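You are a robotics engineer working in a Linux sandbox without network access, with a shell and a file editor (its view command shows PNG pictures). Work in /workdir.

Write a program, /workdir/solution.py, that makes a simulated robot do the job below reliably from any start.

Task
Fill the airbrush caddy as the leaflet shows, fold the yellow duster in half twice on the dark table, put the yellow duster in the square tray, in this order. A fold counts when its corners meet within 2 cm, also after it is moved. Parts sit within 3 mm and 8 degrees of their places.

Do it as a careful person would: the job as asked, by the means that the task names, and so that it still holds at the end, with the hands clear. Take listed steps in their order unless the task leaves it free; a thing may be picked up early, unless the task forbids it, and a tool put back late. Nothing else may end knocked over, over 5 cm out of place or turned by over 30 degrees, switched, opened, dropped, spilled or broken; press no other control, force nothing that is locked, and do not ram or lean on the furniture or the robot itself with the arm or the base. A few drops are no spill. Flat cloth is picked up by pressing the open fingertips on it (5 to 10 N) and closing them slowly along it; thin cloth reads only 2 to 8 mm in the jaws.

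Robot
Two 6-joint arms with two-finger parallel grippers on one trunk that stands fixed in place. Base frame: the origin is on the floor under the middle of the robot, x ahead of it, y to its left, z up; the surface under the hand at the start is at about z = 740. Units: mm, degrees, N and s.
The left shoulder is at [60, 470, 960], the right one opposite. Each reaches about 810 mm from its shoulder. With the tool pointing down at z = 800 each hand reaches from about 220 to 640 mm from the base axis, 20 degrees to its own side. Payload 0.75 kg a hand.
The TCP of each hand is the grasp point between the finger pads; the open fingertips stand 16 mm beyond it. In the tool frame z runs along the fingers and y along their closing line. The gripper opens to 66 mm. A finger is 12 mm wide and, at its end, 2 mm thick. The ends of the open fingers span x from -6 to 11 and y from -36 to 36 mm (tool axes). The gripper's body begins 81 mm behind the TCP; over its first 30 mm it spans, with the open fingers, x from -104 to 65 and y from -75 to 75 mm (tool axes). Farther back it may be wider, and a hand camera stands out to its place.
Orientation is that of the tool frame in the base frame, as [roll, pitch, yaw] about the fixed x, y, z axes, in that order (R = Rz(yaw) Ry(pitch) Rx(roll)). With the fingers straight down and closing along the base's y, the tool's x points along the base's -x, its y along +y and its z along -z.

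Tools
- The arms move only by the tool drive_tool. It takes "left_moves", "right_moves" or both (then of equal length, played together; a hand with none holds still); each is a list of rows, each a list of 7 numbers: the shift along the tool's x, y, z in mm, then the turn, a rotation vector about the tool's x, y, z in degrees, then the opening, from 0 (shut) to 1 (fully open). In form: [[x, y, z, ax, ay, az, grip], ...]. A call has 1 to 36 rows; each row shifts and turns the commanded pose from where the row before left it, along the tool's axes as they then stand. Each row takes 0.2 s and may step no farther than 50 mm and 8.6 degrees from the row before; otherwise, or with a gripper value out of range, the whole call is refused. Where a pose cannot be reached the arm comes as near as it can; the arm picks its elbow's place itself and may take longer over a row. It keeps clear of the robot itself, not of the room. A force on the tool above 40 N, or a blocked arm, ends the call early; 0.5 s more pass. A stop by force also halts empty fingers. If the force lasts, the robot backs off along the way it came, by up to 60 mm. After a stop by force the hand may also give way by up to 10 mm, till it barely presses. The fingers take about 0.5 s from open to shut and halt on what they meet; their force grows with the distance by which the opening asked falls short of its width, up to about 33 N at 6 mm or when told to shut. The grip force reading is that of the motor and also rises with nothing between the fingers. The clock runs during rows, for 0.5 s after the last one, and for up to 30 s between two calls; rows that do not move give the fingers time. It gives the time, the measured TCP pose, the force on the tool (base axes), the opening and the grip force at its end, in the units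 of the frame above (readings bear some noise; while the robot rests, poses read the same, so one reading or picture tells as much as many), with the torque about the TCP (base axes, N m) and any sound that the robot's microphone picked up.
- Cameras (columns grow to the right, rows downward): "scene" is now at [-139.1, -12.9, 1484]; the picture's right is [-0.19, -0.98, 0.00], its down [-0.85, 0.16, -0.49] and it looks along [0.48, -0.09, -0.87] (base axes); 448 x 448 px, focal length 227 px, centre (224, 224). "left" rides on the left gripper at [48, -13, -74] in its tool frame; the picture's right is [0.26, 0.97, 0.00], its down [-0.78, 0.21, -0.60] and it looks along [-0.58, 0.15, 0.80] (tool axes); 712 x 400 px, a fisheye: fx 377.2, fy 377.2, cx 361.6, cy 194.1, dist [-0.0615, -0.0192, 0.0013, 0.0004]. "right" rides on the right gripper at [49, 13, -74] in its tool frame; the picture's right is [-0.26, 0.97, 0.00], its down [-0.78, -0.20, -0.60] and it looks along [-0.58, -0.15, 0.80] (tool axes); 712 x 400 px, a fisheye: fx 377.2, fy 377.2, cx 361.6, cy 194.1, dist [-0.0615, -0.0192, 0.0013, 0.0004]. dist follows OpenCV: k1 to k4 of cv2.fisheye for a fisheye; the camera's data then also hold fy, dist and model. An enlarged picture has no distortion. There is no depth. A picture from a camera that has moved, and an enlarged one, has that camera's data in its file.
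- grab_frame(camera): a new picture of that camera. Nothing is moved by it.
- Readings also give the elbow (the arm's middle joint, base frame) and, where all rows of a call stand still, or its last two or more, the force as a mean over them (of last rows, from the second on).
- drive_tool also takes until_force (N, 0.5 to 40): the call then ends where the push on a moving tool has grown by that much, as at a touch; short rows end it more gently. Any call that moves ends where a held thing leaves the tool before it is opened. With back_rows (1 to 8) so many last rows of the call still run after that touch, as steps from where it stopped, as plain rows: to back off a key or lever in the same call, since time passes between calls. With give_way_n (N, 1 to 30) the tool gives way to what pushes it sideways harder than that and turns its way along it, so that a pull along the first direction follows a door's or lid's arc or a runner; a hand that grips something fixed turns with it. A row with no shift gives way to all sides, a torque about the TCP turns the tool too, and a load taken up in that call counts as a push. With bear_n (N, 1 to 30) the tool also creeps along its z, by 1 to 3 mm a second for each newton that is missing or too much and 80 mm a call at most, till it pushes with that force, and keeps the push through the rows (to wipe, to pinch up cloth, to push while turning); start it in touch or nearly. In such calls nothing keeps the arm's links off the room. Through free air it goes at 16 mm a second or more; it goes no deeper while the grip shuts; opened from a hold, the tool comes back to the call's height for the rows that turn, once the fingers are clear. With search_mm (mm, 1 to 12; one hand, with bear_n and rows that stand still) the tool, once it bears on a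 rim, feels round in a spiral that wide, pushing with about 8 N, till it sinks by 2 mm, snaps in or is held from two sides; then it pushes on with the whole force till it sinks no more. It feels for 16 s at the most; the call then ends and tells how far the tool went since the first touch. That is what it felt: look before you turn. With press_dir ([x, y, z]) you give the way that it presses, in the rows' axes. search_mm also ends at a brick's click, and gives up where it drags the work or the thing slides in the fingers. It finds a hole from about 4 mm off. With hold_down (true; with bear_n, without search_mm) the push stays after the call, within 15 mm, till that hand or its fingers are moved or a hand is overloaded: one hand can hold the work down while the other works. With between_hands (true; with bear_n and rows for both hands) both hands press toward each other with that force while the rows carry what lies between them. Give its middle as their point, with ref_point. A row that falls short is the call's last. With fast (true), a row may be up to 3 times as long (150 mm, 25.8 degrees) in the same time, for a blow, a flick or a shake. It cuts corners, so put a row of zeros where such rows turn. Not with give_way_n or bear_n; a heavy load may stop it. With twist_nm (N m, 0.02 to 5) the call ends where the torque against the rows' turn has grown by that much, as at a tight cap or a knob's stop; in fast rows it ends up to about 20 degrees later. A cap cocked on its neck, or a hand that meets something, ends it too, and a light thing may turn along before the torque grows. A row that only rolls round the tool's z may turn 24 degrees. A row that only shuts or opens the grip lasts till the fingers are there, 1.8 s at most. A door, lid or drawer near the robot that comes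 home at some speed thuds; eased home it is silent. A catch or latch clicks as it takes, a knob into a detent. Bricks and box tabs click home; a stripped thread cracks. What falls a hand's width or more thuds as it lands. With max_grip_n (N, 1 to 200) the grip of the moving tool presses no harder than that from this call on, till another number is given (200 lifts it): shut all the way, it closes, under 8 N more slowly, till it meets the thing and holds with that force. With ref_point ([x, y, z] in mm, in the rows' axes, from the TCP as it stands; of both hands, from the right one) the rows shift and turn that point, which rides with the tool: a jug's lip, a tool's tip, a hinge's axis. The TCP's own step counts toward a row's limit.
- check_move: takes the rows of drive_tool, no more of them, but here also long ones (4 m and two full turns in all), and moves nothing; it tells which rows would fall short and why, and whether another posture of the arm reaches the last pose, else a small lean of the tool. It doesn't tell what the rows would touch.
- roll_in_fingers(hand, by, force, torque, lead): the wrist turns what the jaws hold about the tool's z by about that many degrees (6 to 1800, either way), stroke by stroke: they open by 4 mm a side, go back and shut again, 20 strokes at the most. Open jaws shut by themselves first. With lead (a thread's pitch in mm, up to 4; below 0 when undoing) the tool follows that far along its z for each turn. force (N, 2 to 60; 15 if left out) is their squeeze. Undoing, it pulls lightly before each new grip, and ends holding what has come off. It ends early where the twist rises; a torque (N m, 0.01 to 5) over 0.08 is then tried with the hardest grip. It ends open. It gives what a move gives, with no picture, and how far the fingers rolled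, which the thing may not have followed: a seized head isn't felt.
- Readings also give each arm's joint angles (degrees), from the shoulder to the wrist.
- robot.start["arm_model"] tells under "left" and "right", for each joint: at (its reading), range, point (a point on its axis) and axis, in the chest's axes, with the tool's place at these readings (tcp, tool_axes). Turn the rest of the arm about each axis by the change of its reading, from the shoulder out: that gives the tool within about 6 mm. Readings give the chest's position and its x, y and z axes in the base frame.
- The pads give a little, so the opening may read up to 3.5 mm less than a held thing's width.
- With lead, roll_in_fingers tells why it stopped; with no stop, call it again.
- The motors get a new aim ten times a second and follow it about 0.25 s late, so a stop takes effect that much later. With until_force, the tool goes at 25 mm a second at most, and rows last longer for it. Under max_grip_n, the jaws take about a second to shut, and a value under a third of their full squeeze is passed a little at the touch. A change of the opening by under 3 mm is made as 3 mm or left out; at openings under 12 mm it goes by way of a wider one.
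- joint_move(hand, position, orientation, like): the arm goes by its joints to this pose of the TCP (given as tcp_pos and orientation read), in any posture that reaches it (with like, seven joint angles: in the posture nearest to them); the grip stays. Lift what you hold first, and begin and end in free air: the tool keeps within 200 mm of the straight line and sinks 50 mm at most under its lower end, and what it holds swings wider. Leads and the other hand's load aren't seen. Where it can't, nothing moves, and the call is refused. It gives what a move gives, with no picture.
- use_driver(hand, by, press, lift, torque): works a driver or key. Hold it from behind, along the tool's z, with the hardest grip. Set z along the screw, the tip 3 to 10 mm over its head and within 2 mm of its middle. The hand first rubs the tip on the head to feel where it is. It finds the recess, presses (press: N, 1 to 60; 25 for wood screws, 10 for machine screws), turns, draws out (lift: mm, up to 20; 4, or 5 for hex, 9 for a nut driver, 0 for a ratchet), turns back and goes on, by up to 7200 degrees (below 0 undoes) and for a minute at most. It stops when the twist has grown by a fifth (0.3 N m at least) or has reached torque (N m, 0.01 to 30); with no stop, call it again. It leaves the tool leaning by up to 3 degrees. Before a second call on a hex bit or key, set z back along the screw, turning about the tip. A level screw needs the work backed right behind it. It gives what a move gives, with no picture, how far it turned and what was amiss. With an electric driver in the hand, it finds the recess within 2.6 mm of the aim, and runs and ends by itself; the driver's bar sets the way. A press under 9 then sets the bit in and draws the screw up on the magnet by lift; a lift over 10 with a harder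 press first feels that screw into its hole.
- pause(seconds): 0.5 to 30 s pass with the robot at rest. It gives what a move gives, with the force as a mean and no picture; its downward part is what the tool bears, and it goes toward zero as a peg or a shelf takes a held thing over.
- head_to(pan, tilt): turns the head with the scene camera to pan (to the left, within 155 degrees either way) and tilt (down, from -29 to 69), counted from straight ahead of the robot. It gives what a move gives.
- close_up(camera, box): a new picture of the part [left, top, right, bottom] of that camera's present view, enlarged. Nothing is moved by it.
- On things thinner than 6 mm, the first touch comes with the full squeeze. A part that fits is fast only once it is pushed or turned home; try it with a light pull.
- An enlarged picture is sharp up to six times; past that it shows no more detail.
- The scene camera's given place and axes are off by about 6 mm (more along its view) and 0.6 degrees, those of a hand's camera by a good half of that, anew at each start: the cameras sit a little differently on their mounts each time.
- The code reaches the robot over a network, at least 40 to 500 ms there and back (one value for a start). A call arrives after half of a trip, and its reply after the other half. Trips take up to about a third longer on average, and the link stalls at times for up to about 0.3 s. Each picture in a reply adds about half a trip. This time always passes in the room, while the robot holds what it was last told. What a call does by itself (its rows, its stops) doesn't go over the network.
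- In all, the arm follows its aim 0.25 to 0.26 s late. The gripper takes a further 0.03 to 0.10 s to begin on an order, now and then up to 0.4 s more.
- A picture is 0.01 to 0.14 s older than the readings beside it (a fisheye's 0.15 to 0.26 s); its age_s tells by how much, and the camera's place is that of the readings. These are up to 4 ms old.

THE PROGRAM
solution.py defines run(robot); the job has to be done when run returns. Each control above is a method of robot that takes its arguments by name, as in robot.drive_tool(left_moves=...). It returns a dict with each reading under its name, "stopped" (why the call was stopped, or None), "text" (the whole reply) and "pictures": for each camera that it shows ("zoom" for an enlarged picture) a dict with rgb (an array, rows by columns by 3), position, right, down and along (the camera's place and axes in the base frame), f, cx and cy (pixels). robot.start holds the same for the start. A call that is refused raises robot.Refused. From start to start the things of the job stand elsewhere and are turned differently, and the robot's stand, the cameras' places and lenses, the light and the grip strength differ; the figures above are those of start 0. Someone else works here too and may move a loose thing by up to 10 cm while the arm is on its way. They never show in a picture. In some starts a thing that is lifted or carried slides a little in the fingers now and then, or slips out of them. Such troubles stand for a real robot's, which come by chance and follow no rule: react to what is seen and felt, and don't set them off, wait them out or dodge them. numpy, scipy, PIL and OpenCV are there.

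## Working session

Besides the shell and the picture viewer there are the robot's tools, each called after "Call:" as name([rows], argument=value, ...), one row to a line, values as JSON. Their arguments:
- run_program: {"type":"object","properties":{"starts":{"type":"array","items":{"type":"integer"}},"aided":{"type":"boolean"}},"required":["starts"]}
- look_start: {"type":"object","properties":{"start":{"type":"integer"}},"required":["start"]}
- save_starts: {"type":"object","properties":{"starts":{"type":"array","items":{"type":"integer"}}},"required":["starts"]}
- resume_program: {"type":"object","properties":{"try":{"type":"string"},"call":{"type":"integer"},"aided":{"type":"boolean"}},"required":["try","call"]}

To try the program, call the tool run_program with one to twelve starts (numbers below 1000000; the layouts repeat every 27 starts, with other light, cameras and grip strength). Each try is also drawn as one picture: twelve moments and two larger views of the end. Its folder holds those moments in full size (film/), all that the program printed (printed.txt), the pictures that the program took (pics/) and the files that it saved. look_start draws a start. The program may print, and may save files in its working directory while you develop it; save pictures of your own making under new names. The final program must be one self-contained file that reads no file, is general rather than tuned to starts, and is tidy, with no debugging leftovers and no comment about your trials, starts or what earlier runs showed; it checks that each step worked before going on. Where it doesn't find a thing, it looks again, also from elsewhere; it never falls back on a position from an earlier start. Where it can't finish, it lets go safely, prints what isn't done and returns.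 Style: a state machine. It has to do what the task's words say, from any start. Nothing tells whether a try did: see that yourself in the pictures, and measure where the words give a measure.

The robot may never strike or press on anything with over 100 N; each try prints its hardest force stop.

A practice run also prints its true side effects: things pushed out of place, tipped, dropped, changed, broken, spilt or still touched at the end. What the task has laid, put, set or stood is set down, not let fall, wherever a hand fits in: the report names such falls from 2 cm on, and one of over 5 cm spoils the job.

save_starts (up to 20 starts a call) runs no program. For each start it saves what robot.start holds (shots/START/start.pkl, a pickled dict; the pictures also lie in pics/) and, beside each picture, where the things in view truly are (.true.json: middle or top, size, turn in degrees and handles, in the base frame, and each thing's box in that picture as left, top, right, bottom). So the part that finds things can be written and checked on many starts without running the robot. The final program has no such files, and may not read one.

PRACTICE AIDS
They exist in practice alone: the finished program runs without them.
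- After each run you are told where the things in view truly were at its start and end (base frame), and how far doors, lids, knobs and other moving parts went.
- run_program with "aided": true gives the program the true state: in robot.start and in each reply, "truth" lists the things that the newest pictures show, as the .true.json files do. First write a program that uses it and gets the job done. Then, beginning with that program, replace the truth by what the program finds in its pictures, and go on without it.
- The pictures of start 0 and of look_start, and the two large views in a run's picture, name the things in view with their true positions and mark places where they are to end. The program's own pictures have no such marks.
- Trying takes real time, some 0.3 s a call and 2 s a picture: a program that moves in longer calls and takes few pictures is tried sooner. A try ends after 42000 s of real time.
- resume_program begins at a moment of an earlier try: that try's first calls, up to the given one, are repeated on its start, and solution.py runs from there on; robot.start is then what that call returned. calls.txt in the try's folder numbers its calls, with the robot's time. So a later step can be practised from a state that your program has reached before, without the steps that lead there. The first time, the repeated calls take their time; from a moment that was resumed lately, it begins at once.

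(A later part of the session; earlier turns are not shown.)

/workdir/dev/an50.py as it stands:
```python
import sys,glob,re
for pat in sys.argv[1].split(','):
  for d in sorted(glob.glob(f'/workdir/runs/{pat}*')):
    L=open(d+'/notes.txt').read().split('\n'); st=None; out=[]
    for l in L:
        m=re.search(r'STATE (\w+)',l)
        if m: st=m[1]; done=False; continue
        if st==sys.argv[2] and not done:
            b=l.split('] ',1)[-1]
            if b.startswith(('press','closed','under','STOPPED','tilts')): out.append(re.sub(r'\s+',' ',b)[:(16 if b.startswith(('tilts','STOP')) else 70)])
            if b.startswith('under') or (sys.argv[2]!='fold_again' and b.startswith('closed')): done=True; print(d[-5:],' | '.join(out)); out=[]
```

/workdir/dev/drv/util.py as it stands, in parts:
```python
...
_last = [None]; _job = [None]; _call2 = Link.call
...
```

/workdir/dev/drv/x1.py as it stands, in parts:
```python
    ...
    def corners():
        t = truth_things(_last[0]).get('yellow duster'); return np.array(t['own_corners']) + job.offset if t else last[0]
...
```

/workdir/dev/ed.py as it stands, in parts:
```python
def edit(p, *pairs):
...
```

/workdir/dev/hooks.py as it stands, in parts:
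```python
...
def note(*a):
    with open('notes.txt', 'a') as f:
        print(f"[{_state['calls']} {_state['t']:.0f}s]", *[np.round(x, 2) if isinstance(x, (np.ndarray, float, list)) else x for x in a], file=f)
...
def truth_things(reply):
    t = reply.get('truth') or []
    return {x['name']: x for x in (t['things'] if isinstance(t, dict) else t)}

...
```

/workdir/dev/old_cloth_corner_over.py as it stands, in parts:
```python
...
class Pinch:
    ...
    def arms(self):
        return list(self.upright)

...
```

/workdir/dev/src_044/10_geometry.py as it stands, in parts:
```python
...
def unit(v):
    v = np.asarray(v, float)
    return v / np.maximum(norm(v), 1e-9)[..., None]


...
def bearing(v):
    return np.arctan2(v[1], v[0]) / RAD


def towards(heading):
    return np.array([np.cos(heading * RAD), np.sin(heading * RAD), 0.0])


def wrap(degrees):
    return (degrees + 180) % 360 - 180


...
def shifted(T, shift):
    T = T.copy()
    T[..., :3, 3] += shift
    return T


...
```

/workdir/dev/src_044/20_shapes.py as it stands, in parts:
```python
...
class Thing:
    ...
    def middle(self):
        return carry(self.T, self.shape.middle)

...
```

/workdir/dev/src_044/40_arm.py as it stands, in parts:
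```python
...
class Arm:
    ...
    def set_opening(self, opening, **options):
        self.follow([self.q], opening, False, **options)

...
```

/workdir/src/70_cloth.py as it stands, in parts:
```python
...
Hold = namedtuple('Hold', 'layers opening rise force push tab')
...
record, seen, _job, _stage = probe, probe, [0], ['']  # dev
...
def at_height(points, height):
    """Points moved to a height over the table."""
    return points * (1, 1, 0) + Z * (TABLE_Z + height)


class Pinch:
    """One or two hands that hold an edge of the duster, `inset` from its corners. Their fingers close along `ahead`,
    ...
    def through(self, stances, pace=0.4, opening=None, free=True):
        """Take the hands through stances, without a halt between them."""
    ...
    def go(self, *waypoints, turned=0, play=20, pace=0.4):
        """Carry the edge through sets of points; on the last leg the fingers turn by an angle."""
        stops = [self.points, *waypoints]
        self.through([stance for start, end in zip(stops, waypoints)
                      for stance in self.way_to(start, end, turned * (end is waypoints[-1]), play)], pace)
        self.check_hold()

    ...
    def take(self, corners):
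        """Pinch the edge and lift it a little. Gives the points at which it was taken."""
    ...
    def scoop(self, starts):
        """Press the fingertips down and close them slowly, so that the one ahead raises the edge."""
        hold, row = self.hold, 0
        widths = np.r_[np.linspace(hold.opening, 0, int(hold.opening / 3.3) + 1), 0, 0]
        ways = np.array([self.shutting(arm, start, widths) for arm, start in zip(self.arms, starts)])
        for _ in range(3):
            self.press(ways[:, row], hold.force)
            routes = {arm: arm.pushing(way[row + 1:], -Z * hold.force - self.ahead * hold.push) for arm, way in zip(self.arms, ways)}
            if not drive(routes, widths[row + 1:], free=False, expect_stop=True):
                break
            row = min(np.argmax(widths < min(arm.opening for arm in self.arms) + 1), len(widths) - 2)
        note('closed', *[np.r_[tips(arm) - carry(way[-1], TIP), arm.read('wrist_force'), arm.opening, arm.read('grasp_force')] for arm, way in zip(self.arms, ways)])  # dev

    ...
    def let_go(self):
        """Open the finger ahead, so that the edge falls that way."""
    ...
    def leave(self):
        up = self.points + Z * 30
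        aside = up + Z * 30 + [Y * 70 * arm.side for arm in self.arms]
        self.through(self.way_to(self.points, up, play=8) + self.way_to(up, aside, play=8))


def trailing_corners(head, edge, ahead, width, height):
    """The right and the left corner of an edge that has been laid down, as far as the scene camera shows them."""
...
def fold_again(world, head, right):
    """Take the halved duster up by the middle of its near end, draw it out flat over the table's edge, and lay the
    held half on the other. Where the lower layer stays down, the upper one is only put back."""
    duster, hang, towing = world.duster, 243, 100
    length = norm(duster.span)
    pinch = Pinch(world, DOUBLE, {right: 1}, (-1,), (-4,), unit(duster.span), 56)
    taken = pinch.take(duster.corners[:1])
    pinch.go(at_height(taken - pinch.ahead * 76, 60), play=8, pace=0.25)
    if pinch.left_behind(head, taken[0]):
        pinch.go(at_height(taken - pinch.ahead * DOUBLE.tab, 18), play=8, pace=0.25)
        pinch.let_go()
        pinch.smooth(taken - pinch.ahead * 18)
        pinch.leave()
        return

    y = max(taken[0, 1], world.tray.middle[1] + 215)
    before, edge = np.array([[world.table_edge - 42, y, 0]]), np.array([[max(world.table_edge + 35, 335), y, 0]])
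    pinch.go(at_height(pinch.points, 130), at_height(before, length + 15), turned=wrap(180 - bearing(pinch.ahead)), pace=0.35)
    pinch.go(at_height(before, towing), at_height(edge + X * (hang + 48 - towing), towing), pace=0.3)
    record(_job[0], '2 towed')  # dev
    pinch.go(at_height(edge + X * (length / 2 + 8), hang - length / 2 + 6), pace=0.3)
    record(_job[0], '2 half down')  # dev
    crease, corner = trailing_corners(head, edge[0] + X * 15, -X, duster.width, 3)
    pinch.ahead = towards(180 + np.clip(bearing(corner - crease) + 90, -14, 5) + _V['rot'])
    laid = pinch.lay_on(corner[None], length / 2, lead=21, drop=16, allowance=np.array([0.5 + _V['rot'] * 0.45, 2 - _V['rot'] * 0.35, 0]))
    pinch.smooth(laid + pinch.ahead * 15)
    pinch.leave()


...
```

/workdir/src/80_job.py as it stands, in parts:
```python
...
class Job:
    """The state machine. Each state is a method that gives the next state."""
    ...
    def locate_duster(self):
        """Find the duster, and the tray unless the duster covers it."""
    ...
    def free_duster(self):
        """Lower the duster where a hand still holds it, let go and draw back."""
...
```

```bash
cd /workdir; sed -n 345,420p src/40_arm.py; grep -n "def calibrate_over_duster" -A45 src/*.py | cut -d- -f3- | cut -c1-170; for f in dev/src_0*/70_cloth.py; do echo $f; grep -h "^SINGLE\|^DOUBLE\|^P = \|rise" $f | head -3 | cut -c1-220; done
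```

```text
    arms = list(routes)
    link, before = arms[0].link, [arm.q for arm in arms]
    aims = [arm.aims(routes[arm], relax) for arm in arms]
    rows = [[] for _ in arms]
    for index, goals in enumerate(zip(*aims)):
        twists = [twist_between(arm.aim, goal) for arm, goal in zip(arms, goals)]
        pieces = int(max(max(norm(twist[:3]) / 49, norm(twist[3:]) / 8.5) for twist in twists)) + 1
        for arm, twist, moves in zip(arms, twists, rows):
            if opening is not None:
                arm.grip = float(np.clip(np.broadcast_to(opening, len(aims[0]))[index] / arm.WIDEST, 0, 1))
            for _ in range(pieces):
                moves.append([*(twist[:3] @ arm.aim[:3, :3] / pieces), *(twist[3:] @ arm.aim[:3, :3] / pieces), arm.grip])
                arm.aim = twisted(arm.aim, twist / pieces)
    for arm, moves in zip(arms, rows):
        moves.append([0, 0, 0, 0, 0, 0, arm.grip])
        arm.parked = False
    calls = np.array_split(np.array(rows), (len(rows[0]) + 35) // 36, axis=1)
    for call in calls:
        try:
            reply = link.call('drive_tool', **options, **{f'{arm.name}_moves': moves.tolist() for arm, moves in zip(arms, call)})
            short = max(map(float, re.findall(r'short by ([\d.]+) mm', reply['text'])), default=0)
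            stopped = reply['stopped'] or (short > 4 and 'a pose was not reached')
        except Trouble as refusal:
            stopped = str(refusal)
        if stopped:
            for arm in arms:
                arm.aim, arm.aim_known = arm.chain.forward(arm.q - arm.lag.mean(0)), False
            if expect_stop:
                return stopped
            raise Trouble(f'the move was stopped: {stopped}')
    if free:
        for arm, q in zip(arms, before):
            arm.learn_lag(q, routes[arm])
    return None


def settle(goals, point, within, tries, weights=(1, 1, 0.5)):
    """Correct one or both arms until a point of each tool is at its goal."""
    for _ in range(tries):
        routes = {arm: arm.nudge(point, goal) for arm, goal in goals.items()
                  if norm((goal - carry(arm.T, point)) * weights) >= within}
        if routes:
            drive(routes)
src/60_parts.py:63:def calibrate_over_duster(world, arm):
    """Extend what is known of the arm to its postures over the duster."""
    for turned, lean in ((0, 0), (-50 * arm.side, 15)):
        hover(world, arm, world.duster.middle, 260, turned, lean)
        arm.observe(arm.look(world.duster.corners), world.duster.landmark(), world.others())
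    arm.knows_duster = True


def weighed(world, view, guess, shift, tilt):
    """A guess at a part's pose, fitted to a close view, with its merit."""
    others, guess = world.others(guess.name), lowered(world, guess, view.eye)
    found = search(guess, view, spread([shift, shift, 1.5], tilt), others)
    seen = lowered(world, guess.at(found.T), view.eye)
    seen.doubt = spread([2.5, 2.5, 1.5], 2.5)
    seen.merit = merit_of(view, guess.at(found.T), others) - oddness(world, seen) - 0.3 * leans_on_nothing(world, seen)
    if seen.shape is not AIRBRUSH and seen.T[2, 2] < 0.5:
        seen.merit += 0.4 * right_way_up(view, guess.at(found.T), others)
    return seen


def readings_of(world, view, part, earlier):
    """The poses that a close view allows for a part."""
    if part.shape is AIRBRUSH:
        finder = Finder(view, world)
        finder.find([part.name])
        fresh = [thing for _, thing in sorted(finder.found, key=lambda match: -match[0])[:5]]
    else:
        fresh = [part.at(pose(rotation, part.middle - rotation @ part.shape.middle)) for rotation, _ in attitudes(part.shape)[::2]]
    seen = [weighed(world, view, guess, 4, 8) for guess in fresh + earlier]
    seen = sorted((thing for thing in seen if norm(thing.middle - part.middle) < 40), key=lambda thing: -thing.merit)
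    over = [thing.at(thing.T @ pose(turn(X * 180))) if part.shape is AIRBRUSH else end_for_end(thing) for thing in seen[:2]]
    seen += [weighed(world, view, thing, 1.5, 3) for thing in over if part.shape is AIRBRUSH or thing.T[2, 2] > -0.5]
    return seen


def examine(world, arm, name):
    """Find out from close by, and from up to three sides, how a part lies."""
    part, views, best = world.parts[name], [], [world.parts[name]]
    for turned, lean in ((0, 0), (-80 * arm.side, 20), (60 * arm.side, 20)):
        hover(world, arm, part.middle, 130 + part.shape.reach, turned, lean)
        views.append(readings_of(world, arm.look(frame_at(part.middle, part.shape.reach + 22)), part, best[:3]))
        merits = {thing: np.mean([max([0.4] + [other.merit for other in seen if apart(thing, other) < 14]) for seen in views])
                  + thing.merit / 100 for thing in sum(views, [])}
        best = []
        for thing in sorted(merits, key=merits.get, reverse=True):
            best += [thing] * all(apart(thing, other) > 20 for other in best)
dev/src_026/70_cloth.py
P = dict(force=3, gap=(0, 5, 5, 0, 5), shift=0.5, rise=((0, 0), (1.2, 0), (3, 6), (0, 0), (6, 0)), most=14, opening=(0, 35, 37, 0, 44), inset=(0, 13, 18, 0, 0), lead=(0, 14, 27, 0, 0), beyond=(0, -4, 3, 0, 0), stretch=4,
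        self.opening, self.rise, self.inset, self.gap = P['opening'][layers], P['rise'][layers], P['inset'][layers], P['gap'][layers]
        self.tilt = np.arctan2(self.rise[0], self.opening) / RAD
dev/src_028/70_cloth.py
P = dict(force=3, gap=(0, 5, 5, 0, 5), shift=0.5, rise=((0, 0), (1.2, 0), (3.5, 6), (0, 0), (6, 0)), most=14, opening=(0, 35, 37, 0, 44), inset=(0, 13, 16, 0, 0), lead=(0, 14, 20, 0, 0), beyond=(0, -4, -1, 0, 0), stretch
        self.opening, self.rise, self.inset, self.gap = P['opening'][layers], P['rise'][layers], P['inset'][layers], P['gap'][layers]
        self.tilt = np.arctan2(self.rise[0], self.opening) / RAD
dev/src_029/70_cloth.py
P = dict(force=3, gap=(0, 5, 5, 0, 5), facing=-1, shift=2.5, tab=(0, 26, 21, 0, 35), hang=(0, 238, 243, 0, 0), rise=((0, 0), (1.2, 0), (3.5, 6), (0, 0), (6, 0)), most=14, opening=(0, 35, 44, 0, 44), inset=(0, 13, 16, 0, 
        self.opening, self.rise, self.inset, self.gap = P['opening'][layers], P['rise'][layers], P['inset'][layers], P['gap'][layers]
        self.tilt = np.arctan2(self.rise[0], self.opening) / RAD
dev/src_030/70_cloth.py
P = dict(cameras=(1, -1), force=3, gap=(0, 5, 5, 0, 5), shift=2.5, tab=(0, 26, 28, 0, 35), hang=(0, 238, 243, 0, 0), rise=((0, 0), (1.2, 0), (3.5, 6), (0, 0), (6, 0)), most=14, opening=(0, 35, 44, 0, 44), inset=40, lead=
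        self.opening, self.rise, self.gap = P['opening'][layers], P['rise'][layers], P['gap'][layers]
        self.tilt = np.arctan2(self.rise[0], self.opening) / RAD
dev/src_031/70_cloth.py
P = dict(x=422, cameras=(1, -1), force=3, gap=(0, 5, 5, 0, 5), shift=0.5, tries=8, tab=(0, 26, 28, 0, 35), hang=(0, 238, 243, 0, 0), rise=((0, 0), (1.2, 0), (3.5, 6), (0, 0), (6, 0)), most=14, opening=(0, 35, 44, 0, 44),
        self.opening, self.rise, self.gap = P['opening'][layers], P['rise'][layers], P['gap'][layers]
        return np.arctan2(self.rise[0], self.opening) / RAD
dev/src_036/70_cloth.py
P = dict(x=422, cameras=(1, -1), force=(0, 3, 4, 0, 3), share=(0, 1, 1, 0, 1), gap=(0, 5, 5, 0, 5), shift=0.5, tries=3, tab=(0, 26, 27, 0, 35), hang=(0, 238, 243, 0, 0), rise=((0, 0), (1.2, 0), (2, 2), (0, 0), (6, 0)), m
        self.opening, self.rise, self.gap = P['opening'][layers], P['rise'][layers], P['gap'][layers]
        return np.arctan2(self.rise[0], self.opening) / RAD
dev/src_038/70_cloth.py
P = dict(x=422, cameras=(1, -1), force=(0, 3, 4, 0, 3), share=(0, 1, 1, 0, 1), gap=(0, 5, 5, 0, 5), shift=3, tries=3, tab=(0, 26, 31, 0, 35), hang=(0, 238, 243, 0, 0), rise=((0, 0), (1.2, 0), (1.6, 1), (0, 0), (6, 0)), m
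        self.opening, self.rise, self.gap = P['opening'][layers], P['rise'][layers], P['gap'][layers]
        return np.arctan2(self.rise[0], self.opening) / RAD
dev/src_039/70_cloth.py
P = dict(x=422, cameras=(1, -1), force=(0, 3, 4, 0, 3), share=(0, 1, 1, 0, 1), gap=(0, 5, 5, 0, 5), shift=3, tries=3, tab=(0, 26, 31, 0, 35), hang=(0, 238, 243, 0, 0), rise=((0, 0), (1.2, 0), (1.6, 1), (0, 0), (6, 0)), m
        self.opening, self.rise, self.gap = P['opening'][layers], P['rise'][layers], P['gap'][layers]
        return np.arctan2(self.rise[0], self.opening) / RAD
dev/src_040/70_cloth.py
P = dict(x=422, cameras=(1, -1), force=(0, 3, 4, 0, 3), share=(0, 1, 1, 0, 1), gap=(0, 5, 5, 0, 5), shift=3, tries=3, tab=(0, 26, 31, 0, 35), hang=(0, 238, 243, 0, 0), rise=((0, 0), (1.2, 0), (1.6, 1), (0, 0), (6, 0)), m
        self.opening, self.rise, self.gap = P['opening'][layers], P['rise'][layers], P['gap'][layers]
        return np.arctan2(self.rise[0], self.opening) / RAD
dev/src_041/70_cloth.py
# `rise` (open, nearly shut); they shut with `push` against the drag. The edge falls `tab` ahead of them as they open.
Hold = namedtuple('Hold', 'layers opening rise force push tab')
SINGLE, DOUBLE, FOURFOLD = Hold(1, 35, (1.2, 0), 3, 0, 26), Hold(2, 48, (1.6, 1), 4, 2, 31), Hold(4, 44, (3.2, 2), 4, 2, 35)
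dev/src_043/70_cloth.py
# `rise` (open, nearly shut); they shut with `push` against the drag. The edge falls `tab` ahead of them as they open.
Hold = namedtuple('Hold', 'layers opening rise force push tab')
SINGLE, DOUBLE, FOURFOLD = Hold(1, 35, (1.2, 0), 3, 0, 26), Hold(2, 46, (1.6, 1), 4, 2, 30), Hold(4, 44, (1.6, 1), 4, 2, 35)
dev/src_044/70_cloth.py
# `rise` (open, nearly shut); they shut with `push` against the drag. The edge falls `tab` ahead of them as they open.
Hold = namedtuple('Hold', 'layers opening rise force push tab')
SINGLE, DOUBLE, FOURFOLD = Hold(1, 35, (1.2, 0), 3, 0, 26), Hold(2, 46, (1.6, 1), 4, 2, 30), Hold(4, 44, (1.6, 1), 4, 2, 35)
```

```bash
cd /workdir/dev; grep -n "STIFFNESS =\|lag = \|LEAST_STEP =" ../src/40_arm.py; python an50.py 028,029,030,031,036,037,038,039,040 fold_again | cut -c1-170 | head -70; python an50.py 041,042,043,044,045,046 stow | sed 's/tilts[^|]*| //' | awk '{print $1, $6, $9, "|", $(NF-6+0), $(NF-3), $(NF-2), $(NF-1), $NF}' | tr -d '[]' | paste - - - | cut -c1-200
```

```text
139:    STIFFNESS = 1.4     # N m per degree
140:    WIDEST, LEAST_STEP = 66.0, 0.025
149:        self.lag = np.array([[0.3, 1.8, 1.1, 0.25, 0.15, 0.35], [-0.3, 0.2, 0.1, -0.25, -0.15, -0.35]])
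198:            lag = np.where(moving, self.lag[(q > before) * 1, np.arange(6)], lag)
205:        lag = self.q - self.chain.joints(self.aim)
215:        self.lag = middle + np.outer((1, -1), half)
t2009 tilts 5.4 8.6 [  | tilts 5.4 8.6 [  | press [ 1.1 1.13 -1.61 -0.7 0.8 11.6 ] [ 0.02 -1.53 -1.39 0.3 3.2 10.6 | closed [-7.92 -4.98 -0.29 2.1 -4.6 4.5 3.8 30.2 ] [-1
t2009 tilts 5.4 8.6 [  | tilts 5.4 8.6 [  | press [-0.74 0.57 -1.86 0.2 -2.6 7.7 ] [ 0.1 0.85 -0.92 2.8 2.6 13. ] | closed [-10.43 -5.87 -0.38 -0.3 -0.6 6.2 7.6 12.3 ] [-
t2009 tilts 5.4 8.6 [  | tilts 5.4 8.6 [  | press [-1.17 1.44 -1.57 0.3 0.6 10. ] [-0.41 -1.65 -1.32 -0.1 1.1 10.8 | closed [-10.89 -5.02 -0.54 -0.4 -1. 5.3 7.4 4.4 ] [-3
t2051 tilts 4.55 9.45  | tilts 4.55 9.45  | press [ 0.1 1.14 -0.27 -3.1 6.3 15.5 ] [-1.39 -0.44 -1.5 0.4 -0.2 14.  | closed [-10.33 -5.25 1.09 1.4 -4. 4.2 2.3 33.2 ] [-6.
t2057 tilts 4.55 9.45  | tilts 4.55 9.45  | press [ 0.38 0.31 -0.72 2. 0. 11.7 ] [ 0.79 -0.07 -1.22 1.4 1.4 9.7 ] | STOPPED stopped  | press [-7.45 -4.48 4.21 -3.1 0.5 15
t2086 tilts 4.55 9.45  | tilts 4.55 9.45  | press [-1.03 2.07 -2.85 1.1 1.6 11.7 ] [-1.24 -0.75 -2.36 2.8 1.4 13.2 | closed [-12.11 -4.27 -1.14 -3.9 3.1 13. 7.8 9.3 ] [-6
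t2114 tilts 5.4 3.44 [ | tilts 5.4 8.6 [  | press [-0.81 -1. -1.15 -0.1 0.6 12.4 ] [-0.45 -0.24 -0.6 0.3 0.6 13.4  | STOPPED stopped  | press [-8.37 -4.78 -0.15 0.6 -4.1 
t2145 tilts 5.4 1.72 [ | tilts 5.4 0.0 [  | press [-0.67 1.85 -1.59 0.9 -2. 12.5 ] [ 1.22 -0.77 -1.17 -0.1 1. 10.9 | closed [-6.95 -3.53 0.18 2. -5.1 7.1 3.5 14.3 ] [-2.0
t2176 tilts 5.4 3.44 [ | tilts 5.4 3.44 [ | press [-0.48 2.79 -3.63 -2.2 2.5 10.1 ] [-1.16 -1.7 -1.97 -0.7 -2.3 12 | closed [-9.39 -3.9 -1.05 1. -2.3 6. 3.3 28. ] [-18.57
t2176 tilts 5.4 1.72 [ | tilts 5.4 8.6 [  | press [-0.71 2.47 -3.52 0.4 -0.7 11.9 ] [-0.93 -0.43 -1.68 0.8 0.3 9.3 | STOPPED stopped  | press [-2.3 0.13 -0.98 -2.6 3.7 13
t2176 tilts 5.4 0.0 [  | tilts 5.4 8.6 [  | press [-0.38 1.52 -4.18 -1. 2.8 12.5 ] [-0.25 -2.01 -3.42 0.9 1.8 7.7  | STOPPED stopped  | press [-1.66 -0.04 -0.84 -0.6 -1. 
t2205 tilts 4.55 0.0 [ | tilts 4.55 3.78  | press [ 0.07 1.51 -1.5 0.7 -0.4 10.6 ] [-0.26 -1.21 -1.12 1.1 3.6 9.9  | STOPPED stopped  | press [-2.84 -1.28 -0.4 -1.4 -1.5 
t2237 tilts 4.55 3.78  | tilts 4.55 1.89  | press [-0.24 1.51 -0.72 0. 0.7 13.1 ] [-0.59 -1.32 -1.11 1.9 -1.9 12.5 | closed [-6.12 -4.52 1.05 4.3 -7.2 5.3 2.2 25.8 ] [-5.
t2266 tilts 4.55 3.78  | tilts 4.55 5.67  | press [ 0.69 0.68 -1.18 -2.1 2.2 13.1 ] [-1.63 -1.21 -1.38 2.8 0. 12.5 | closed [-6.48 -5.56 1.15 0.7 -3.1 6.2 4.7 18. ] [-2.6
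t2289 tilts 4.55 5.67  | tilts 4.55 9.45  | press [-0.99 0.62 -2.72 -0.3 5.7 11.6 ] [ 0.07 -1.66 -1.52 2.8 0.9 14. | closed [-7.29 -1.96 -2.06 1.1 -2.9 6.1 8.1 7.7 ] [-10
t2289 tilts 4.55 7.56  | tilts 4.55 9.45  | press [ 0.03 1.61 -2.77 0.3 0.3 11. ] [ 0.63 1.16 -1.31 2.1 1.5 11.8 ] | closed [-5.09 -2.61 0.16 3.4 -4. 6.6 2.1 32.5 ] [-11.
t2289 tilts 4.55 7.56  | tilts 4.55 9.45  | press [ 1.19 0.95 -2.72 2.1 1. 14.3 ] [-0.43 -1.66 -1.41 1. -1.9 12.3  | closed [-5.44 -2.66 -0.31 0.3 -3.7 9.1 4.5 23.8 ] [-1
t2306 tilts 4.55 7.56  | tilts 4.55 9.45  | press [-0.08 0.4 -1.72 -1.7 2.6 12.6 ] [-0.69 -1.7 -0.94 0.3 -0.8 14.2 | closed [-7.69 -4.12 -0.16 -1.4 -0.1 8.2 3.4 17.1 ] [-
t2306 tilts 4.55 5.67  | tilts 4.55 9.45  | press [ 0.74 0.8 -1.67 2.6 -2.6 9.6 ] [-1.37 -1.33 -1.3 -0.4 0.2 12.6  | closed [-7.63 -6.07 -0.76 0.9 -3.1 7.6 3.6 10.1 ] [-1
t2306 tilts 4.55 7.56  | tilts 4.55 9.45  | press [-1.19 0.21 -1.74 -0.1 -0.5 11.3 ] [-2.22 -0.18 -1.04 1.2 0.9 12 | closed [-9.3 -5.75 -0.84 2.5 -3.5 4.6 3.1 16.3 ] [-13
t2306 tilts 4.55 7.56  | tilts 4.55 9.45  | press [-1.6 0.97 -1.66 -2. 3.9 13.2 ] [-0.2 0.04 -1.42 0.8 1.1 11.7 ] | closed [-5.41 -4.56 -0.49 3.8 -6.1 5. 3.1 8.2 ] [-6.47
t2348 tilts 4.55 9.45  | tilts 4.55 9.45  | press [-0.51 2.19 -0.31 0. 0.6 16.4 ] [ 2.58 -0.29 -1.07 0.8 1.5 12.5  | closed [-5.99 -3.78 0.79 3.3 -4.6 6. 4.6 8. ] [-5.57 
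t2348 tilts 4.55 9.45  | tilts 4.55 9.45  | press [-1.84 0.87 -0.41 -3.5 5.2 15.5 ] [ 0.41 -1.84 -1.22 -1.4 1. 9.5 | closed [-15.26 -6.55 0.57 -3.2 2.6 9.4 7.6 4.9 ] [-11
t2348 tilts 4.55 9.45  | tilts 4.55 9.45  | press [-0.07 -0.5 -0.38 -2.3 3.8 17. ] [-0.08 -1.58 -1.29 0.8 0.9 12.4 | STOPPED stopped  | press [-0.93 -1.94 3.02 0.4 -2.7 1
t2354 tilts 4.55 5.67  | tilts 4.55 9.45  | press [ 1.24 0.38 -0.91 3. -1.2 12.3 ] [ 0.66 -1.81 -0.75 0.4 -0.3 11. | STOPPED stopped  | press [-8.7 -2.27 -0.34 -0.4 -0.3 
t2383 tilts 4.55 7.56  | tilts 4.55 9.45  | press [-1.27 2.45 -3.78 0.5 1.8 11.7 ] [-0.88 -1.03 -1.94 3.5 3.3 12.  | STOPPED stopped  | press [-0.41 0.97 -0.61 -1.4 1.7 1
t2383 tilts 4.55 5.67  | tilts 4.55 9.45  | press [-1.24 2.39 -4.24 -0.4 2.5 11.6 ] [-0.67 -1.57 -2.13 1.8 -0.1 10 | closed [-29.09 -3.65 -2.21 -10.8 9.4 18.1 11.8 21.2 ]
t2383 tilts 4.55 9.45  | tilts 4.55 9.45  | press [ 0.16 1.38 -3.94 1. -4.3 8.7 ] [-2.54 -1.9 -4.6 3.2 3.3 8.4 ] | STOPPED stopped  | press [-0.59 -0.45 -0.85 0.5 -4.8 11
t2383 tilts 4.55 1.89  | tilts 4.55 9.45  | press [-1.36 0.68 -4.14 0.8 -1.2 8.6 ] [-1.71 -1.68 -4.22 1.4 2. 8.1 ] | closed [-9.02 -2.91 -0.3 -1.2 1.7 6.5 0. 19.5 ] [-17.
t2411 tilts 4.55 7.56  | tilts 4.55 9.45  | press [-0.62 1.41 -1.18 -0.8 -0.2 14.2 ] [ 0.59 -0.25 -1.16 3.8 3.7 13 | STOPPED stopped  | press [-6.24 0.15 -0.33 -0.6 -1.9 
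t2411 tilts 4.55 3.78  | tilts 4.55 9.45  | press [-0.68 0.95 -3.29 -0.4 2.1 11.6 ] [-0.98 -1.01 -1.08 1.1 -0.8 12 | STOPPED stopped  | press [ 0.13 -0.8 -1.04 -1. -0.9 1
t2442 tilts 4.55 5.67  | tilts 4.55 9.45  | press [ 0.04 1.79 -1.63 0.2 -1.8 13.8 ] [ 0.77 0.83 -0.74 1.5 0.9 10.5 | closed [-8.92 -3.64 -0.66 -0.2 -4.2 3.9 7.7 5.9 ] [-1
t2473 tilts 4.55 5.67  | tilts 4.55 9.45  | press [ 0.51 0.81 -1.52 -1.2 4. 12.4 ] [ 0.49 -1.38 -2. 2.3 3.4 12.2 ] | closed [-5.87 -4.61 0.09 -0.1 -1.8 6.5 2.3 20.1 ] [-1
t2473 tilts 4.55 3.78  | tilts 4.55 9.45  | press [-1.07 -0.39 -1.42 -0.3 -1.1 9.6 ] [-1.58 -1.6 -2.29 2.5 1.9 12. | STOPPED stopped  | press [-11.81 -0.34 -0.25 -1.1 -0.
t2473 tilts 4.55 9.45  | tilts 4.55 9.45  | press [-0.51 -0.45 -3.41 -1.3 2.1 11.3 ] [-2.52 -1.69 -2.32 3.2 1. 10. | STOPPED stopped  | press [-35.49 -9.44 -2.52 -17.5 14
t2494 tilts 4.55 9.45  | tilts 4.55 9.45  | press [ 2.95 0.23 -0.98 2.3 -3.7 12.3 ] [ 0.12 -0.72 -1.72 1.2 0.7 13. | STOPPED stopped  | press [-10.44 -2.21 -0.09 -0.9 0.4
t2530 tilts 4.55 9.45  | tilts 4.55 9.45  | press [ 1.67 0.59 -1.49 3.6 -4.7 12.2 ] [-0.04 0.33 -1.13 -0.3 -2.1 11 | STOPPED stopped  | press [-10.16 -2.73 -0.22 0.8 -4.7
t2530 tilts 4.55 9.45  | tilts 4.55 9.45  | press [-0.33 1.12 -3.6 0.9 -0.1 11.7 ] [-0.72 -0.92 -1.26 -2.4 -1. 11. | STOPPED stopped  | press [ 1.02 1.6 -1.53 -3.2 1.3 14
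t2530 tilts 4.55 7.56  | tilts 4.55 9.45  | press [-1.22 1.49 -3.65 -0.8 0.7 9.9 ] [-0.55 -0.11 -1.27 1.8 2.4 13.6 | STOPPED stopped  | press [ 0.89 0.1 -0.66 0.8 -2. 12.
t2563 tilts 4.55 5.67  | tilts 4.55 9.45  | press [ 0.55 -0.33 -0.95 -0.8 1.3 11.9 ] [ 0.14 -1.32 -1.76 0.8 1.5 13 | closed [-18.96 -6.62 0.1 -4.7 3.8 10.4 9.6 18. ] [-8.
t2563 tilts 4.55 1.89  | tilts 4.55 9.45  | press [-0.22 -0.69 -1.21 1.7 -2.6 12.7 ] [-0.1 0.19 -1.46 0.7 0.6 10.8 | STOPPED stopped  | press [-4.58 -1.96 -0.12 -0.8 -1.2
t2563 tilts 4.55 9.45  | tilts 4.55 9.45  | press [ 0.35 0.06 -1.19 1.7 -0.2 13.5 ] [-0.51 -1.53 -1.81 1.7 0.5 12. | closed [-6.31 -5.27 -0.21 0. -0.7 14. 2.8 16.7 ] [-7.
t2563 tilts 4.55 9.45  | tilts 4.55 9.45  | press [ 0.32 0.33 -1.12 -0.3 0.2 13.7 ] [-1.03 0.13 -1.91 1.8 0.6 13.9 | closed [-7.51 -4.88 -0.07 -2.3 1. 15.2 4.7 5. ] [-7.4
t2563 tilts 4.55 7.56  | tilts 4.55 9.45  | press [ 0.43 0.28 -0.81 -1.7 2.9 12.3 ] [-0.91 -1.1 -1.64 2.6 1.7 14.4 | closed [-6.72 -4.87 0.11 2.6 -3.3 6.3 3.7 18.6 ] [-9.
t2583 tilts 4.55 5.67  | tilts 4.55 9.45  | press [ 0.07 1.58 -0.77 -1.9 1.2 13.8 ] [ 0.12 -0.74 -0.93 1.8 2.1 13. | STOPPED stopped  | press [-6.87 -0.16 -0.33 -1.9 1.6 
t2583 tilts 4.55 0.0 [ | tilts 4.55 9.45  | press [-0.79 -0.11 -0.65 0.5 -1.8 13.1 ] [ 0.06 -0.08 -0.9 0.1 1.7 11. | STOPPED stopped  | press [-2.24 -2.64 0.36 0.9 -3.7 1
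t2583 tilts 4.55 0.0 [ | tilts 4.55 9.45  | press [-0.81 -1.39 -0.54 1.9 -1.1 12.1 ] [-0.9 -1.06 -0.95 0.6 -0.1 14 | STOPPED stopped  | press [-6.61 -4.32 0.47 -0.5 -4. 1
t2613 tilts 4.55 9.45  | press [-0.97 -1.35 -2.02 2.4 1.7 12.3 ] | closed [-6.89 -0.18 -0.48 -2.9 -1.9 6. 2. 30.5 ] | under 0.067678116
t2613 tilts 4.55 9.45  | press [-1.22 -2. -2.14 -1.1 0.4 12.8 ] | closed [-4.32 2.36 -1.13 3. 4.5 5.3 4.5 9.2 ] | under 0.2510832
t2613 tilts 4.55 9.45  | press [-0.8 -1.32 -2.07 -0.8 0.2 12.1 ] | closed [-5.69 1.44 -1.01 -1.1 0.7 6.7 2.5 31.3 ] | under 0.073875666
t2613 tilts 4.55 9.45  | press [-0.66 -0.03 -2.11 2.1 4.4 10.5 ] | STOPPED stopped  | press [-1.01 -1.31 -1.86 -1.9 0.5 11. ] | closed [-1.53 0.4 -0.55 1.7 2.7 6.9 2. 30.
t2613 tilts 4.55 9.45  | press [-0.57 -1.62 -2.05 0.7 1.7 13.3 ] | closed [-4.61 1.64 -1.15 0.2 2.3 8.2 3.5 9.7 ] | under 0.2682195
t2630 tilts 4.55 9.45  | press [-0.46 0.06 -1. 0.7 -0.4 13.5 ] | closed [-7. 5.62 0.39 1. 3.5 4.9 1.8 32.9 ] | under 0.0017982315
t2630 tilts 4.55 9.45  | press [-0.81 -0.31 -0.95 1.4 0.4 14. ] | STOPPED stopped  | press [-1.71 0.1 -0.14 -0.5 2.2 13.4 ] | closed [-1.03 -0.73 0.55 2.4 1.5 7.2 1.6 33.
t2630 tilts 4.55 9.45  | press [-1.25 -0.88 -1.08 0.6 1.1 12.5 ] | STOPPED stopped  | press [-4.21 0.5 0.06 -1.6 0.4 13.1 ] | closed [-4.57 0.76 0.77 0. 0.6 10. 1.7 33.2 
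t2630 tilts 4.55 9.45  | press [-1.63 0.13 -0.98 3.6 1. 15.6 ] | STOPPED stopped  | press [-9.05 0.35 -0.24 -1.9 1.6 15. ] | closed [-7.26 0.52 0.12 1. 2.6 15.6 2.2 9. ] 
t2630 tilts 4.55 9.45  | press [-0.04 0.04 -1.03 3. 2.7 13.2 ] | closed [-3.73 3.99 -0.04 1.1 2.4 8.4 4.9 7. ] | under 0.07584328
t2672 tilts 4.55 9.45  | press [-0.12 0.09 -0.68 2.2 1. 10.8 ] | closed [-3.34 3.13 0.58 -0.1 -0.4 6.7 1.7 22.9 ] | under 0.3666268
t2672 tilts 4.55 9.45  | press [-0.26 -0.11 -0.92 1.3 -0.2 14.3 ] | closed [-3.42 3.11 0.16 2.6 2.7 6.1 1.7 33.4 ] | under 0.24722777
t2672 tilts 4.55 9.45  | press [-0.48 -0.01 -0.69 2.4 3.2 13.3 ] | closed [-4.72 4.7 0.54 0.9 2.7 9.2 2.8 12.2 ] | under 0.118171714
t2672 tilts 4.55 9.45  | press [-0.71 0.94 -0.52 2.1 0.5 11.3 ] | closed [-5.22 4.91 0.26 -0.7 0.2 8.5 3.4 12.8 ] | under 0.14977728
t2672 tilts 4.55 9.45  | press [-1.77 -1.03 -0.82 0. 1. 10.1 ] | closed [-4.95 3.99 0.4 0.4 0.6 8.2 2.2 15.3 ] | under 0.16651793
t2678 tilts 4.55 9.45  | press [ 0.06 -0.26 -0.81 -0.3 1.3 10.8 ] | closed [-5.13 2.67 0.3 -1.6 -0.4 7.4 2. 16.9 ] | under 0.0
t2678 tilts 4.55 9.45  | press [-1.02 -2.03 -0.7 -0.5 -3.1 13.6 ] | closed [-5.74 4.7 0.26 0.4 4.2 8.1 2. 23. ] | under 0.04760018
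t2678 tilts 4.55 9.45  | press [-1.92 -0.33 -0.74 0.4 -0.5 13.3 ] | closed [-5. 3.59 -0.11 1.9 3.8 7.7 4.6 6. ] | under 0.044908967
t2678 tilts 4.55 9.45  | press [-2.03 0.69 -0.63 -0.9 -1.4 14. ] | closed [-3.6 4.81 0.25 1.8 3.4 7.4 4.3 5.2 ] | under 0.009013979
t2678 tilts 4.55 9.45  | press [-0.66 0.67 -0.77 2.7 1.5 12.8 ] | STOPPED stopped  | press [-2.24 -0.7 -0.89 -2.4 -0.9 12.7 ] | closed [-0.78 2.2 0.51 1.9 1.3 10.9 1.7 33
t2707 tilts 4.55 9.45  | press [-0.9 -1.05 -1.66 2. 1. 12.4 ] | closed [-4.41 3.12 -0.05 1. 3.4 5.6 2.3 14.4 ] | under 0.071521945
t2707 tilts 4.55 9.45  | press [-0.22 0.01 -1.73 1.1 3. 13. ] | closed [-1.91 3.36 0.46 3.8 5.3 5.7 1.8 32.3 ] | under 0.16944546
t2707 tilts 4.55 9.45  | press [-0.91 -0.78 -1.64 -0.7 1.5 12.4 ] | closed [-0.32 3.26 1.46 3.6 5.6 5.8 1.8 32.1 ] | under 0.18069693
t6182 -2.3  | 0.4 16.3 7.1 21.3 	t6202 -0.33 16.9 | 0.91 16.8 8. 12.2 	t6220 -1.36 17.5 | 0.43 20.5 3.6 21.7 
t6253 -0.95 13.9 | 0.48 17.5 4.5 32.6 	t6268 -3.6  | 0.95 17.2 3.4 23.6 	t6300 -1.66 15.3 | 0.33 15.7 6.5 14.2 
t6329 -1.02 15. | 0.85 18. 4.9 17.9 	t6363 0.23 19.2 | 1.47 15.5 6.2 17. 	t6392 1.7  | 1.44 19.1 6.8 10.1 
t6423 0.9  | -0.76 18.8 8.2 33.1 	t6426 -5.1  | 0.05 17.3 5.9 10.1 	t6461 -5.9  | 1.73 16.1 3.5 19.8 
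t6481 0.9  | 1.18 15. 6.3 14.5 	t6509 4.7  | 0.22 16.4 7.7 13.8 	t6509 3.  | 0.31 17.1 6.6 12.6 
t6537 -0.69 14.5 | 0.26 14.6 3. 30.2 	t6566 -3.3  | 1.13 17.1 6.1 25.3 	t6595 -0.02 16.6 | 0.24 17.1 8.3 31.3 
t6628 6.7  | 0.82 17.3 3.9 32.2 	t6656 3.8  | -0.2 15.5 3.7 29.8 	t6684 -3.9  | 0.33 15.2 7.6 12.5 
t6713 -2.3  | 1.68 17.9 7.5 29.7 	t6745 -3.7  | 1.35 17.3 4.2 32.4 	t6773 -3.8  | 1.06 15.7 3.3 24.9 
t6802 4.2  | 0.35 17.6 6.6 26.4 	t1705 0.05 15.3 | 0.17 16.3 9.4 20.8 	t1710 -2.8  | 0.17 16.2 6.6 6.6 
t1739 7.9  | 0.79 16.9 3.2 33.1 	t1744 -0.68 15. | -0.2 17.1 3.2 32.9 	t1773 0.38 17.3 | 1.51 17.8 8.1 20.6 
t1774 -4.4  | 0.62 16.3 8.6 22.3 	t1774 -5.2  | 0.63 17.1 3.2 27. 	t1802 0.8 15.7 | 1.48 16.7 3.5 25.1 
t1806 5.2  | -0.16 16.8 3.9 31.8 	t1810 -1.21 17.2 | -0.59 15.6 3.4 31.2 	t1835 2.6  | 1.08 15.6 6.4 23.8 
t1843 -0.13 17.9 | 1.04 17.2 7.3 18.5 	t1858 -1.4  | -0.72 20.1 7.2 11.9 	20010 6.2  | 0.67 18. 7.8 8.4 
20042 2.7  | 0.93 15.3 3.8 12.4 	20070 5.6  | -0.35 16.8 3.4 33.1 	20111 -1.9  | 1.1 14.9 3.1 29.5 
20115 -0.13 19.4 | 0.48 16. 3.5 28. 	20144 -0.16 18. | 0.92 14.9 3.3 29. 	20174 6.  | 0.87 17.3 6.8 25.7 
20174 -0.45 16.2 | 0.9 17. 8.1 28.1 	20174 4.9  | 0.77 16. 4.7 32.8 	20202 -0.1  | 0.5 15.2 6.1 10.8 
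20233 0.74 16.9 | 1.78 18.4 3.7 33.7 	20262 4.5  | 1.14 17.5 3.5 33.3 	20290 -4.2  | 1.09 16.9 3.4 33.1 
20318 -1.5  | 0.51 17. 6.7 12.8 	t6808 -1.57 16.6 | -0.62 17.6 3.8 28.1 	t6831 0.49 17.9 | 1.61 16.7 6.2 8.8 
t6859 5.  | 0.16 15.7 3.8 32.9 	t6891 1.4  | 1.3 17.7 8.4 18.4 	t6914 0.3  | 1.25 18.8 3.8 29.1 
t6944 7.3  | 0.82 17.5 3.5 29.3 	t6984 0.44 18.3 | 1.42 17.2 3.9 20. 	t7002 4.5  | 0.3 16.5 6.3 17.7 
t7028 4.2  | 0.77 17.7 8.8 9.4 	t7068 -2.3  | 1.82 16.8 3.8 23.8 	t7096 0.71 15.2 | 1.09 16.8 3.4 32.2 
t7111 -0.31 14.1 | 0.81 16.7 3.5 33.4 	t7146 3.8  | 1.7 18.1 8.8 17.1 	t7176 1.04 17.3 | 1.78 18.6 7. 18.5 
t7187 -6.8  | -0.07 15.5 5.5 15.2 	t7217 -4.8  | 1.11 18.6 7.4 24. 	t7236 -0.34 16.9 | 0.57 17.3 4. 9.8 
t7274 1.8  | 0.98 16.8 8.8 20.5 	t7309 -0.43 16.5 | 0.73 18.4 8.4 9. 	t7361 6.5  | 0.25 16.3 7.6 12.6 
t7373 -2.7  | 0.04 17.4 3.4 18.6 	t7424 0.39 15.6 | 0.81 18.3 3.9 31.2 	t7434 0.33 14.7 | 0.56 18.2 3.5 33.2 
```

```bash
cd /workdir/dev; cp -r ../src src_046; python - <<'EOF'
from ed import edit
edit('70_cloth.py',(" + _V['rot'])",")"),("np.array([0.5 + _V['rot'] * 0.45, 2 - _V['rot'] * 0.35, 0])","np.array([-1.5, -1, 0])"),
("        widths = np.r_[np.linspace(hold.opening, 0, int(hold.opening / 3.3) + 1), 0, 0]\n",
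 "        widths = np.r_[np.linspace(hold.opening, 0, int(hold.opening / 3.3) + 1), 0, 0]\n        widths = np.repeat(widths, [1] + [_V['slow']] * 5 + [1] * (len(widths) - 6))  # dev\n"))
EOF
cat > drv/v.py <<'EOF'
_V = dict(slow=1)
def cycles(job):
    world, head, right = job.world, job.head, job.arms[1]
    duster = world.duster; ahead, corner, width = unit(duster.span), duster.corners[0], duster.width
    i = _n[0] // 27
    for k in range(8):
        m = (k + 8 * i) % 16; m = (m * 7 + i // 2) % 16
        f = dict(rise=((1.6, 1), (2.3, 1.3))[m & 1], slow=(1, 3)[m >> 1 & 1], force=(4, 1)[m >> 2 & 1], lean=(0, -8)[m >> 3 & 1])
        _V['slow'] = f['slow']; _stage[0] = f'c{k}'
        record(job, 'cyc start', f); note('CYCLE', str(f))
        try:
            pinch = Pinch(world, Hold(2, 46, f['rise'], f['force'], 2, 30), {right: 1}, (-1,), (f['lean'],), ahead, 56)
            taken = pinch.take(corner[None]); record(job, 'cyc taken', dict(att=pinch.attitudes, taken=taken))
            pinch.go(at_height(taken - pinch.ahead * 76, 60), play=8, pace=0.3); record(job, 'cyc lifted')
            c = np.array(truth_things(_last[0])['yellow duster']['own_corners'])
            if np.sort(c[:, 2])[2] < 752:
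                note('TOP ONLY'); pinch.go(at_height(taken - pinch.ahead * 30, 18), play=8, pace=0.25); pinch.let_go(); pinch.leave(); continue
            y = max(taken[0, 1], world.tray.middle[1] + 215)
            before, edge = np.array([[world.table_edge - 42, y, 0]]), np.array([[world.table_edge + 28, y, 0]])
            pinch.go(at_height(pinch.points, 130), at_height(before, 278), turned=wrap(180 - bearing(pinch.ahead)), pace=0.35)
            pinch.go(at_height(before, 100), at_height(edge + X * 191, 100), pace=0.3); record(job, 'cyc towed')
            pinch.go(at_height(edge + X * 232, 22), pace=0.3)
            right.set_opening(40); pinch.through([shifted(pinch.poses, Z * 60)], 0.5); record(job, 'cyc laid')
            crease, corner = trailing_corners(head, edge[0] + X * 15, -X, width, 3)
            ahead = towards(180 + np.clip(bearing(corner - crease) + 90, -14, 14))
        except Trouble as t:
            note('TROUBLE cycle', t); job.free_duster()
            try: duster = job.locate_duster(); ahead, corner = unit(duster.span), duster.corners[0]
            except Trouble: break
            if duster.folds != 1: break
    return None
def variant(n):
    Job.fold_again = cycles
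EOF
python build.py util c11 v && python lint.py | tail -4; python -c "print([27*(276+i)+l for i,l in enumerate([0,2,5,8,11,18,19,21,26,0,18,21])])"; grep -n "def truth_things" -A6 drv/util.py
```

```text
2989 lines
unused globals ['_LOG', '_t0', 'clear_duster', 'handsnap', 'run', 'snap']
unused attrs ['offset']
long lines [(1048, 139), (1423, 138), (1622, 141), (1743, 138), (2059, 152), (2271, 138), (2273, 142), (2385, 172), (2392, 141), (2404, 141), (2405, 146), (2682, 200), (2805, 145), (2810, 147), (2823, 138), (2835, 162), (2839, 146), (2840, 145), (2853, 160), (2868, 144), (2871, 172), (2875, 159), (2880, 173), (2893, 163), (2912, 203), (2916, 163), (2921, 281), (2927, 141), (2938, 195), (2952, 147), (2973, 143)]
["    note('caddy match', best[0])  # dev", '    thing.why = (view.edge_match(thing, others), inside, around)  # dev', '        self.all = matches  # dev', "    note('tray match', best[0], best[1][:3, 3])  # dev", "            note('  line', short, step[0] * norm(J[:, 0]), carry(self.T, point)[2] - goal[2], self.q - self.chain.joints(self.aim))  # dev", "        note('calibrate', arm.name, views, fingertips, arm.tones, arm.calibration.state[:6])  # dev", "        note('  examined', name, merit, rival, *[np.r_[thing.middle, thing.T[:3, 2]] for thing in best[:2]])  # dev", "        note('  seated', name, seen and merit_of(view, seen, others + [world.caddy]), seen and np.array(world.error(seen)))  # dev", "        note('  merit', seen and merit_of(view, seen, others), seen and np.array(seen.why), view.balance)  # dev", "        note('at grasp', unsure, arm.miss(tool, PAD))  # dev", "        note('closed', arm.opening, self.move.width, arm.read('grasp_force'))  # dev", "        note('in hand', twist_between(arm.held.T, inverse(arm.T) @ found.T), round(found.found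, 2), arm.opening)  # dev", "            note('over hole', attempt, short, step[0], self.height() - depth, angle(arm.T[:3, :3] @ arm.held.T[:3, 2], Z))  # dev", "            note('entered', self.height(), arm.miss(self.tool_at(0), foot), arm.read('wrist_force'))  # dev", "                    note('bottom', self.height(), arm.miss(self.tool_at(0), foot), arm.read('wrist_force'))  # dev", "        note('set down', self.height(), arm.miss(self.tool_at(0), PAD))  # dev", 'def probe(*a): pass  # dev', "record, seen, _job, _stage = probe, probe, [0], ['']  # dev", "        note('through', self.attitudes.ravel(), *[np.r_[tips(arm) - way[-1, :3, 3], arm.opening] for arm, way in zip(self.arms, ways)])  # dev", '        before = edge  # dev', "        mark(view, 'edge', [before, edge, edge + outward * self.inset]); note('edge', arm.name, edge - before)  # dev", "        record(_job[0], f'{_stage[0]} before', dict(edges=edges, set=dict(lean=self.leans[0])))  # dev", "        note('press', *[np.r_[tips(arm) - carry(T, TIP), arm.read('wrist_force')] for arm, T in zip(self.arms, poses)])  # dev", "        note('tilts', self.tilt, most, arm.calibration.joints(poses)[[0, -1]].round().ravel())  # dev", "        widths = np.repeat(widths, [1] + [_V['slow']] * 5 + [1] * (len(widths) - 6))  # dev", "        note('closed', *[np.r_[tips(arm) - carry(way[-1], TIP), arm.read('wrist_force'), arm.opening, arm.read('grasp_force')] for arm, way in zip(self.arms, ways)])  # dev", "        mark(view, 'under', [edge, edge - self.ahead * inward]); note('under', inward); record(_job[0], '2 taken', dict(under=inward))  # dev", '            before = corners[index].copy()  # dev', "            mark(view, 'corner', [spot, spot + corners[index] - before]); note('corner', arm.name, corners[index], corners[index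] - before)  # dev", "        probe('laid', self.arms, dict(corners=corners, goals=goals, attitudes=self.attitudes))  # dev", "        record(_job[0], '2 left')  # dev", '        before = corners[index].copy()  # dev', "        mark(view, 'corner', [before, corners[index]]); note('corner', 'head', corners[index], corners[index] - before)  # dev", "    record(_job[0], '1 half down')  # dev", "    record(_job[0], '2 towed')  # dev", "    record(_job[0], '2 half down')  # dev", "    probe('taken', pinch.arms, size=45)  # dev", "    record(_job[0], '3 laid')  # dev", '            save_job(self, state.__name__)  # dev', "                note('TROUBLE', state.__name__, trouble)  # dev", "        note('PLAN', name, move.arm.name, move.final, move.cost, move.width, move.pick[:3, 2], move.goal[:3, 3], move.arm.calibration.joints(move.pick), move.arm.calibration.joints(move.place))  # dev", "            note('RESULT', name, part and np.array(self.world.error(part)), part and part.plain)  # dev", "            note('review', name, merit, np.array(world.parts[name].why))  # dev", '                seen(self, view)  # dev', "        note('notch', duster.notch(0), duster.notch(1))  # dev", 'import pickle, time, os', 'def note(*a):', "    with open('notes.txt', 'a') as f:", "    note('  search', thing.name, twist_between(thing.T, f.T), round(f.found, 2), f.count)", "    if r.get('stopped'): note('STOPPED', r['stopped'])", "    if control == 'drive_tool': [note('TEXT', l[:200]) for l in r['text'].split('\\n') if any(w in l for w in ('reach', 'heard', 'sound'))]", "    with open('calls.pkl', 'ab') as f: pickle.dump((control, k, dict(r)), f)", 'def truth_things(reply):', "    t = reply.get('truth') or []", '    pickle.dump(dict(rgb=v.rgb, f=v.f, centre=v.centre, T=v.T, balance=v.balance, hand=v.hand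 and (v.hand.shape.half * 2 - 1, v.hand.T), caddy=self.world.caddy.T,', "                     parts={n: p.T for n, p in self.world.parts.items()}, names=names), open(f'ov/{name}.pkl', 'wb'))", "            note('  found', t.name, t.middle, t.T[:3, 2], round(t.merit, 2), np.array(t.why), 'rival', round(rival, 2))", "    note('FIND', len(found), 'of', len(names), str([n for n in names if n not in found]), round(time.process_time() - t0), 's')", '    os.makedirs(\'jobs\', exist_ok=True); pickle.dump((_freeze(job), dict(_state)), open(f"jobs/{_state[\'calls\']}.pkl", \'wb\')); note(\'STATE\', tag)', "    frozen, state = pickle.load(open(path, 'rb')); link = Link(robot); job = _thaw(frozen, link); _state.update(state)", "    d = truth_things(r).get('yellow duster')", "        note('TRUTH', tag, str(c.astype(int).tolist()), d.get('lies_open'), d.get('top_z'), 'pairs', norm(c[0] - c[3]), norm(c[1] - c[2]), 'all', norm(c[:, None] - c).max())", "    pickle.dump(dict(rgb=view.rgb, f=view.f, centre=view.centre, T=view.T, balance=view.balance), open(f'{tag}.pkl', 'wb'))", "    job.world.duster = d = Cloth(view); note('cloth', d.corners[:, :2].ravel(), d.area, d.whole)", "def wall(tag): note('WALL', tag, time.strftime('%H:%M:%S'))", "    note('ON', str(on))", "    except Exception as e: note('CRASH', traceback.format_exc()[-700:])", "    tell(_last[0], tag); d = truth_things(_last[0]).get('yellow duster')", "    with open('et.pkl', 'ab') as f: pickle.dump(dict(tag=tag, c=d and np.array(d['own_corners']) + getattr(job, 'offset', 0), top=d and d.get('top_z'), tips=np.array([tips(a) for a in job.arms]), T=[a.T for a in job.arms], jaws=[a.opening for a in job.arms], P={}, extra=extra), f)", "    t = truth_things(_last[0]).get('yellow duster')", '    pickle.dump(dict(rgb=view.rgb, f=view.f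, centre=view.centre, T=view.T, balance=view.balance), open(f"{tag}_{_state[\'calls\']}.pkl", \'wb\'))', "    note('cloth', tag, d.corners[:, :2].ravel(), d.size, d.area, d.whole, 'tray', job.world.tray.middle); record(job, tag); wall(tag)", "            for m in re.finditer(r'\\[(\\d+) (\\d+)s\\] STATE (\\w+)', open(d + '/notes.txt').read()):", "        note('RESUME', str(best), t); job = _job[0] = load_job(robot, best[0]); _last[0] = robot.start; _stage[0] = str(job.world.duster.folds + 1)", "        record(job, 'cyc start', f); note('CYCLE', str(f))", "            c = np.array(truth_things(_last[0])['yellow duster']['own_corners'])", "                note('TOP ONLY'); pinch.go(at_height(taken - pinch.ahead * 30, 18), play=8, pace=0.25); pinch.let_go(); pinch.leave(); continue", "            note('TROUBLE cycle', t); job.free_duster()"]
[7452, 7481, 7511, 7541, 7571, 7605, 7633, 7662, 7694, 7695, 7740, 7770]
```

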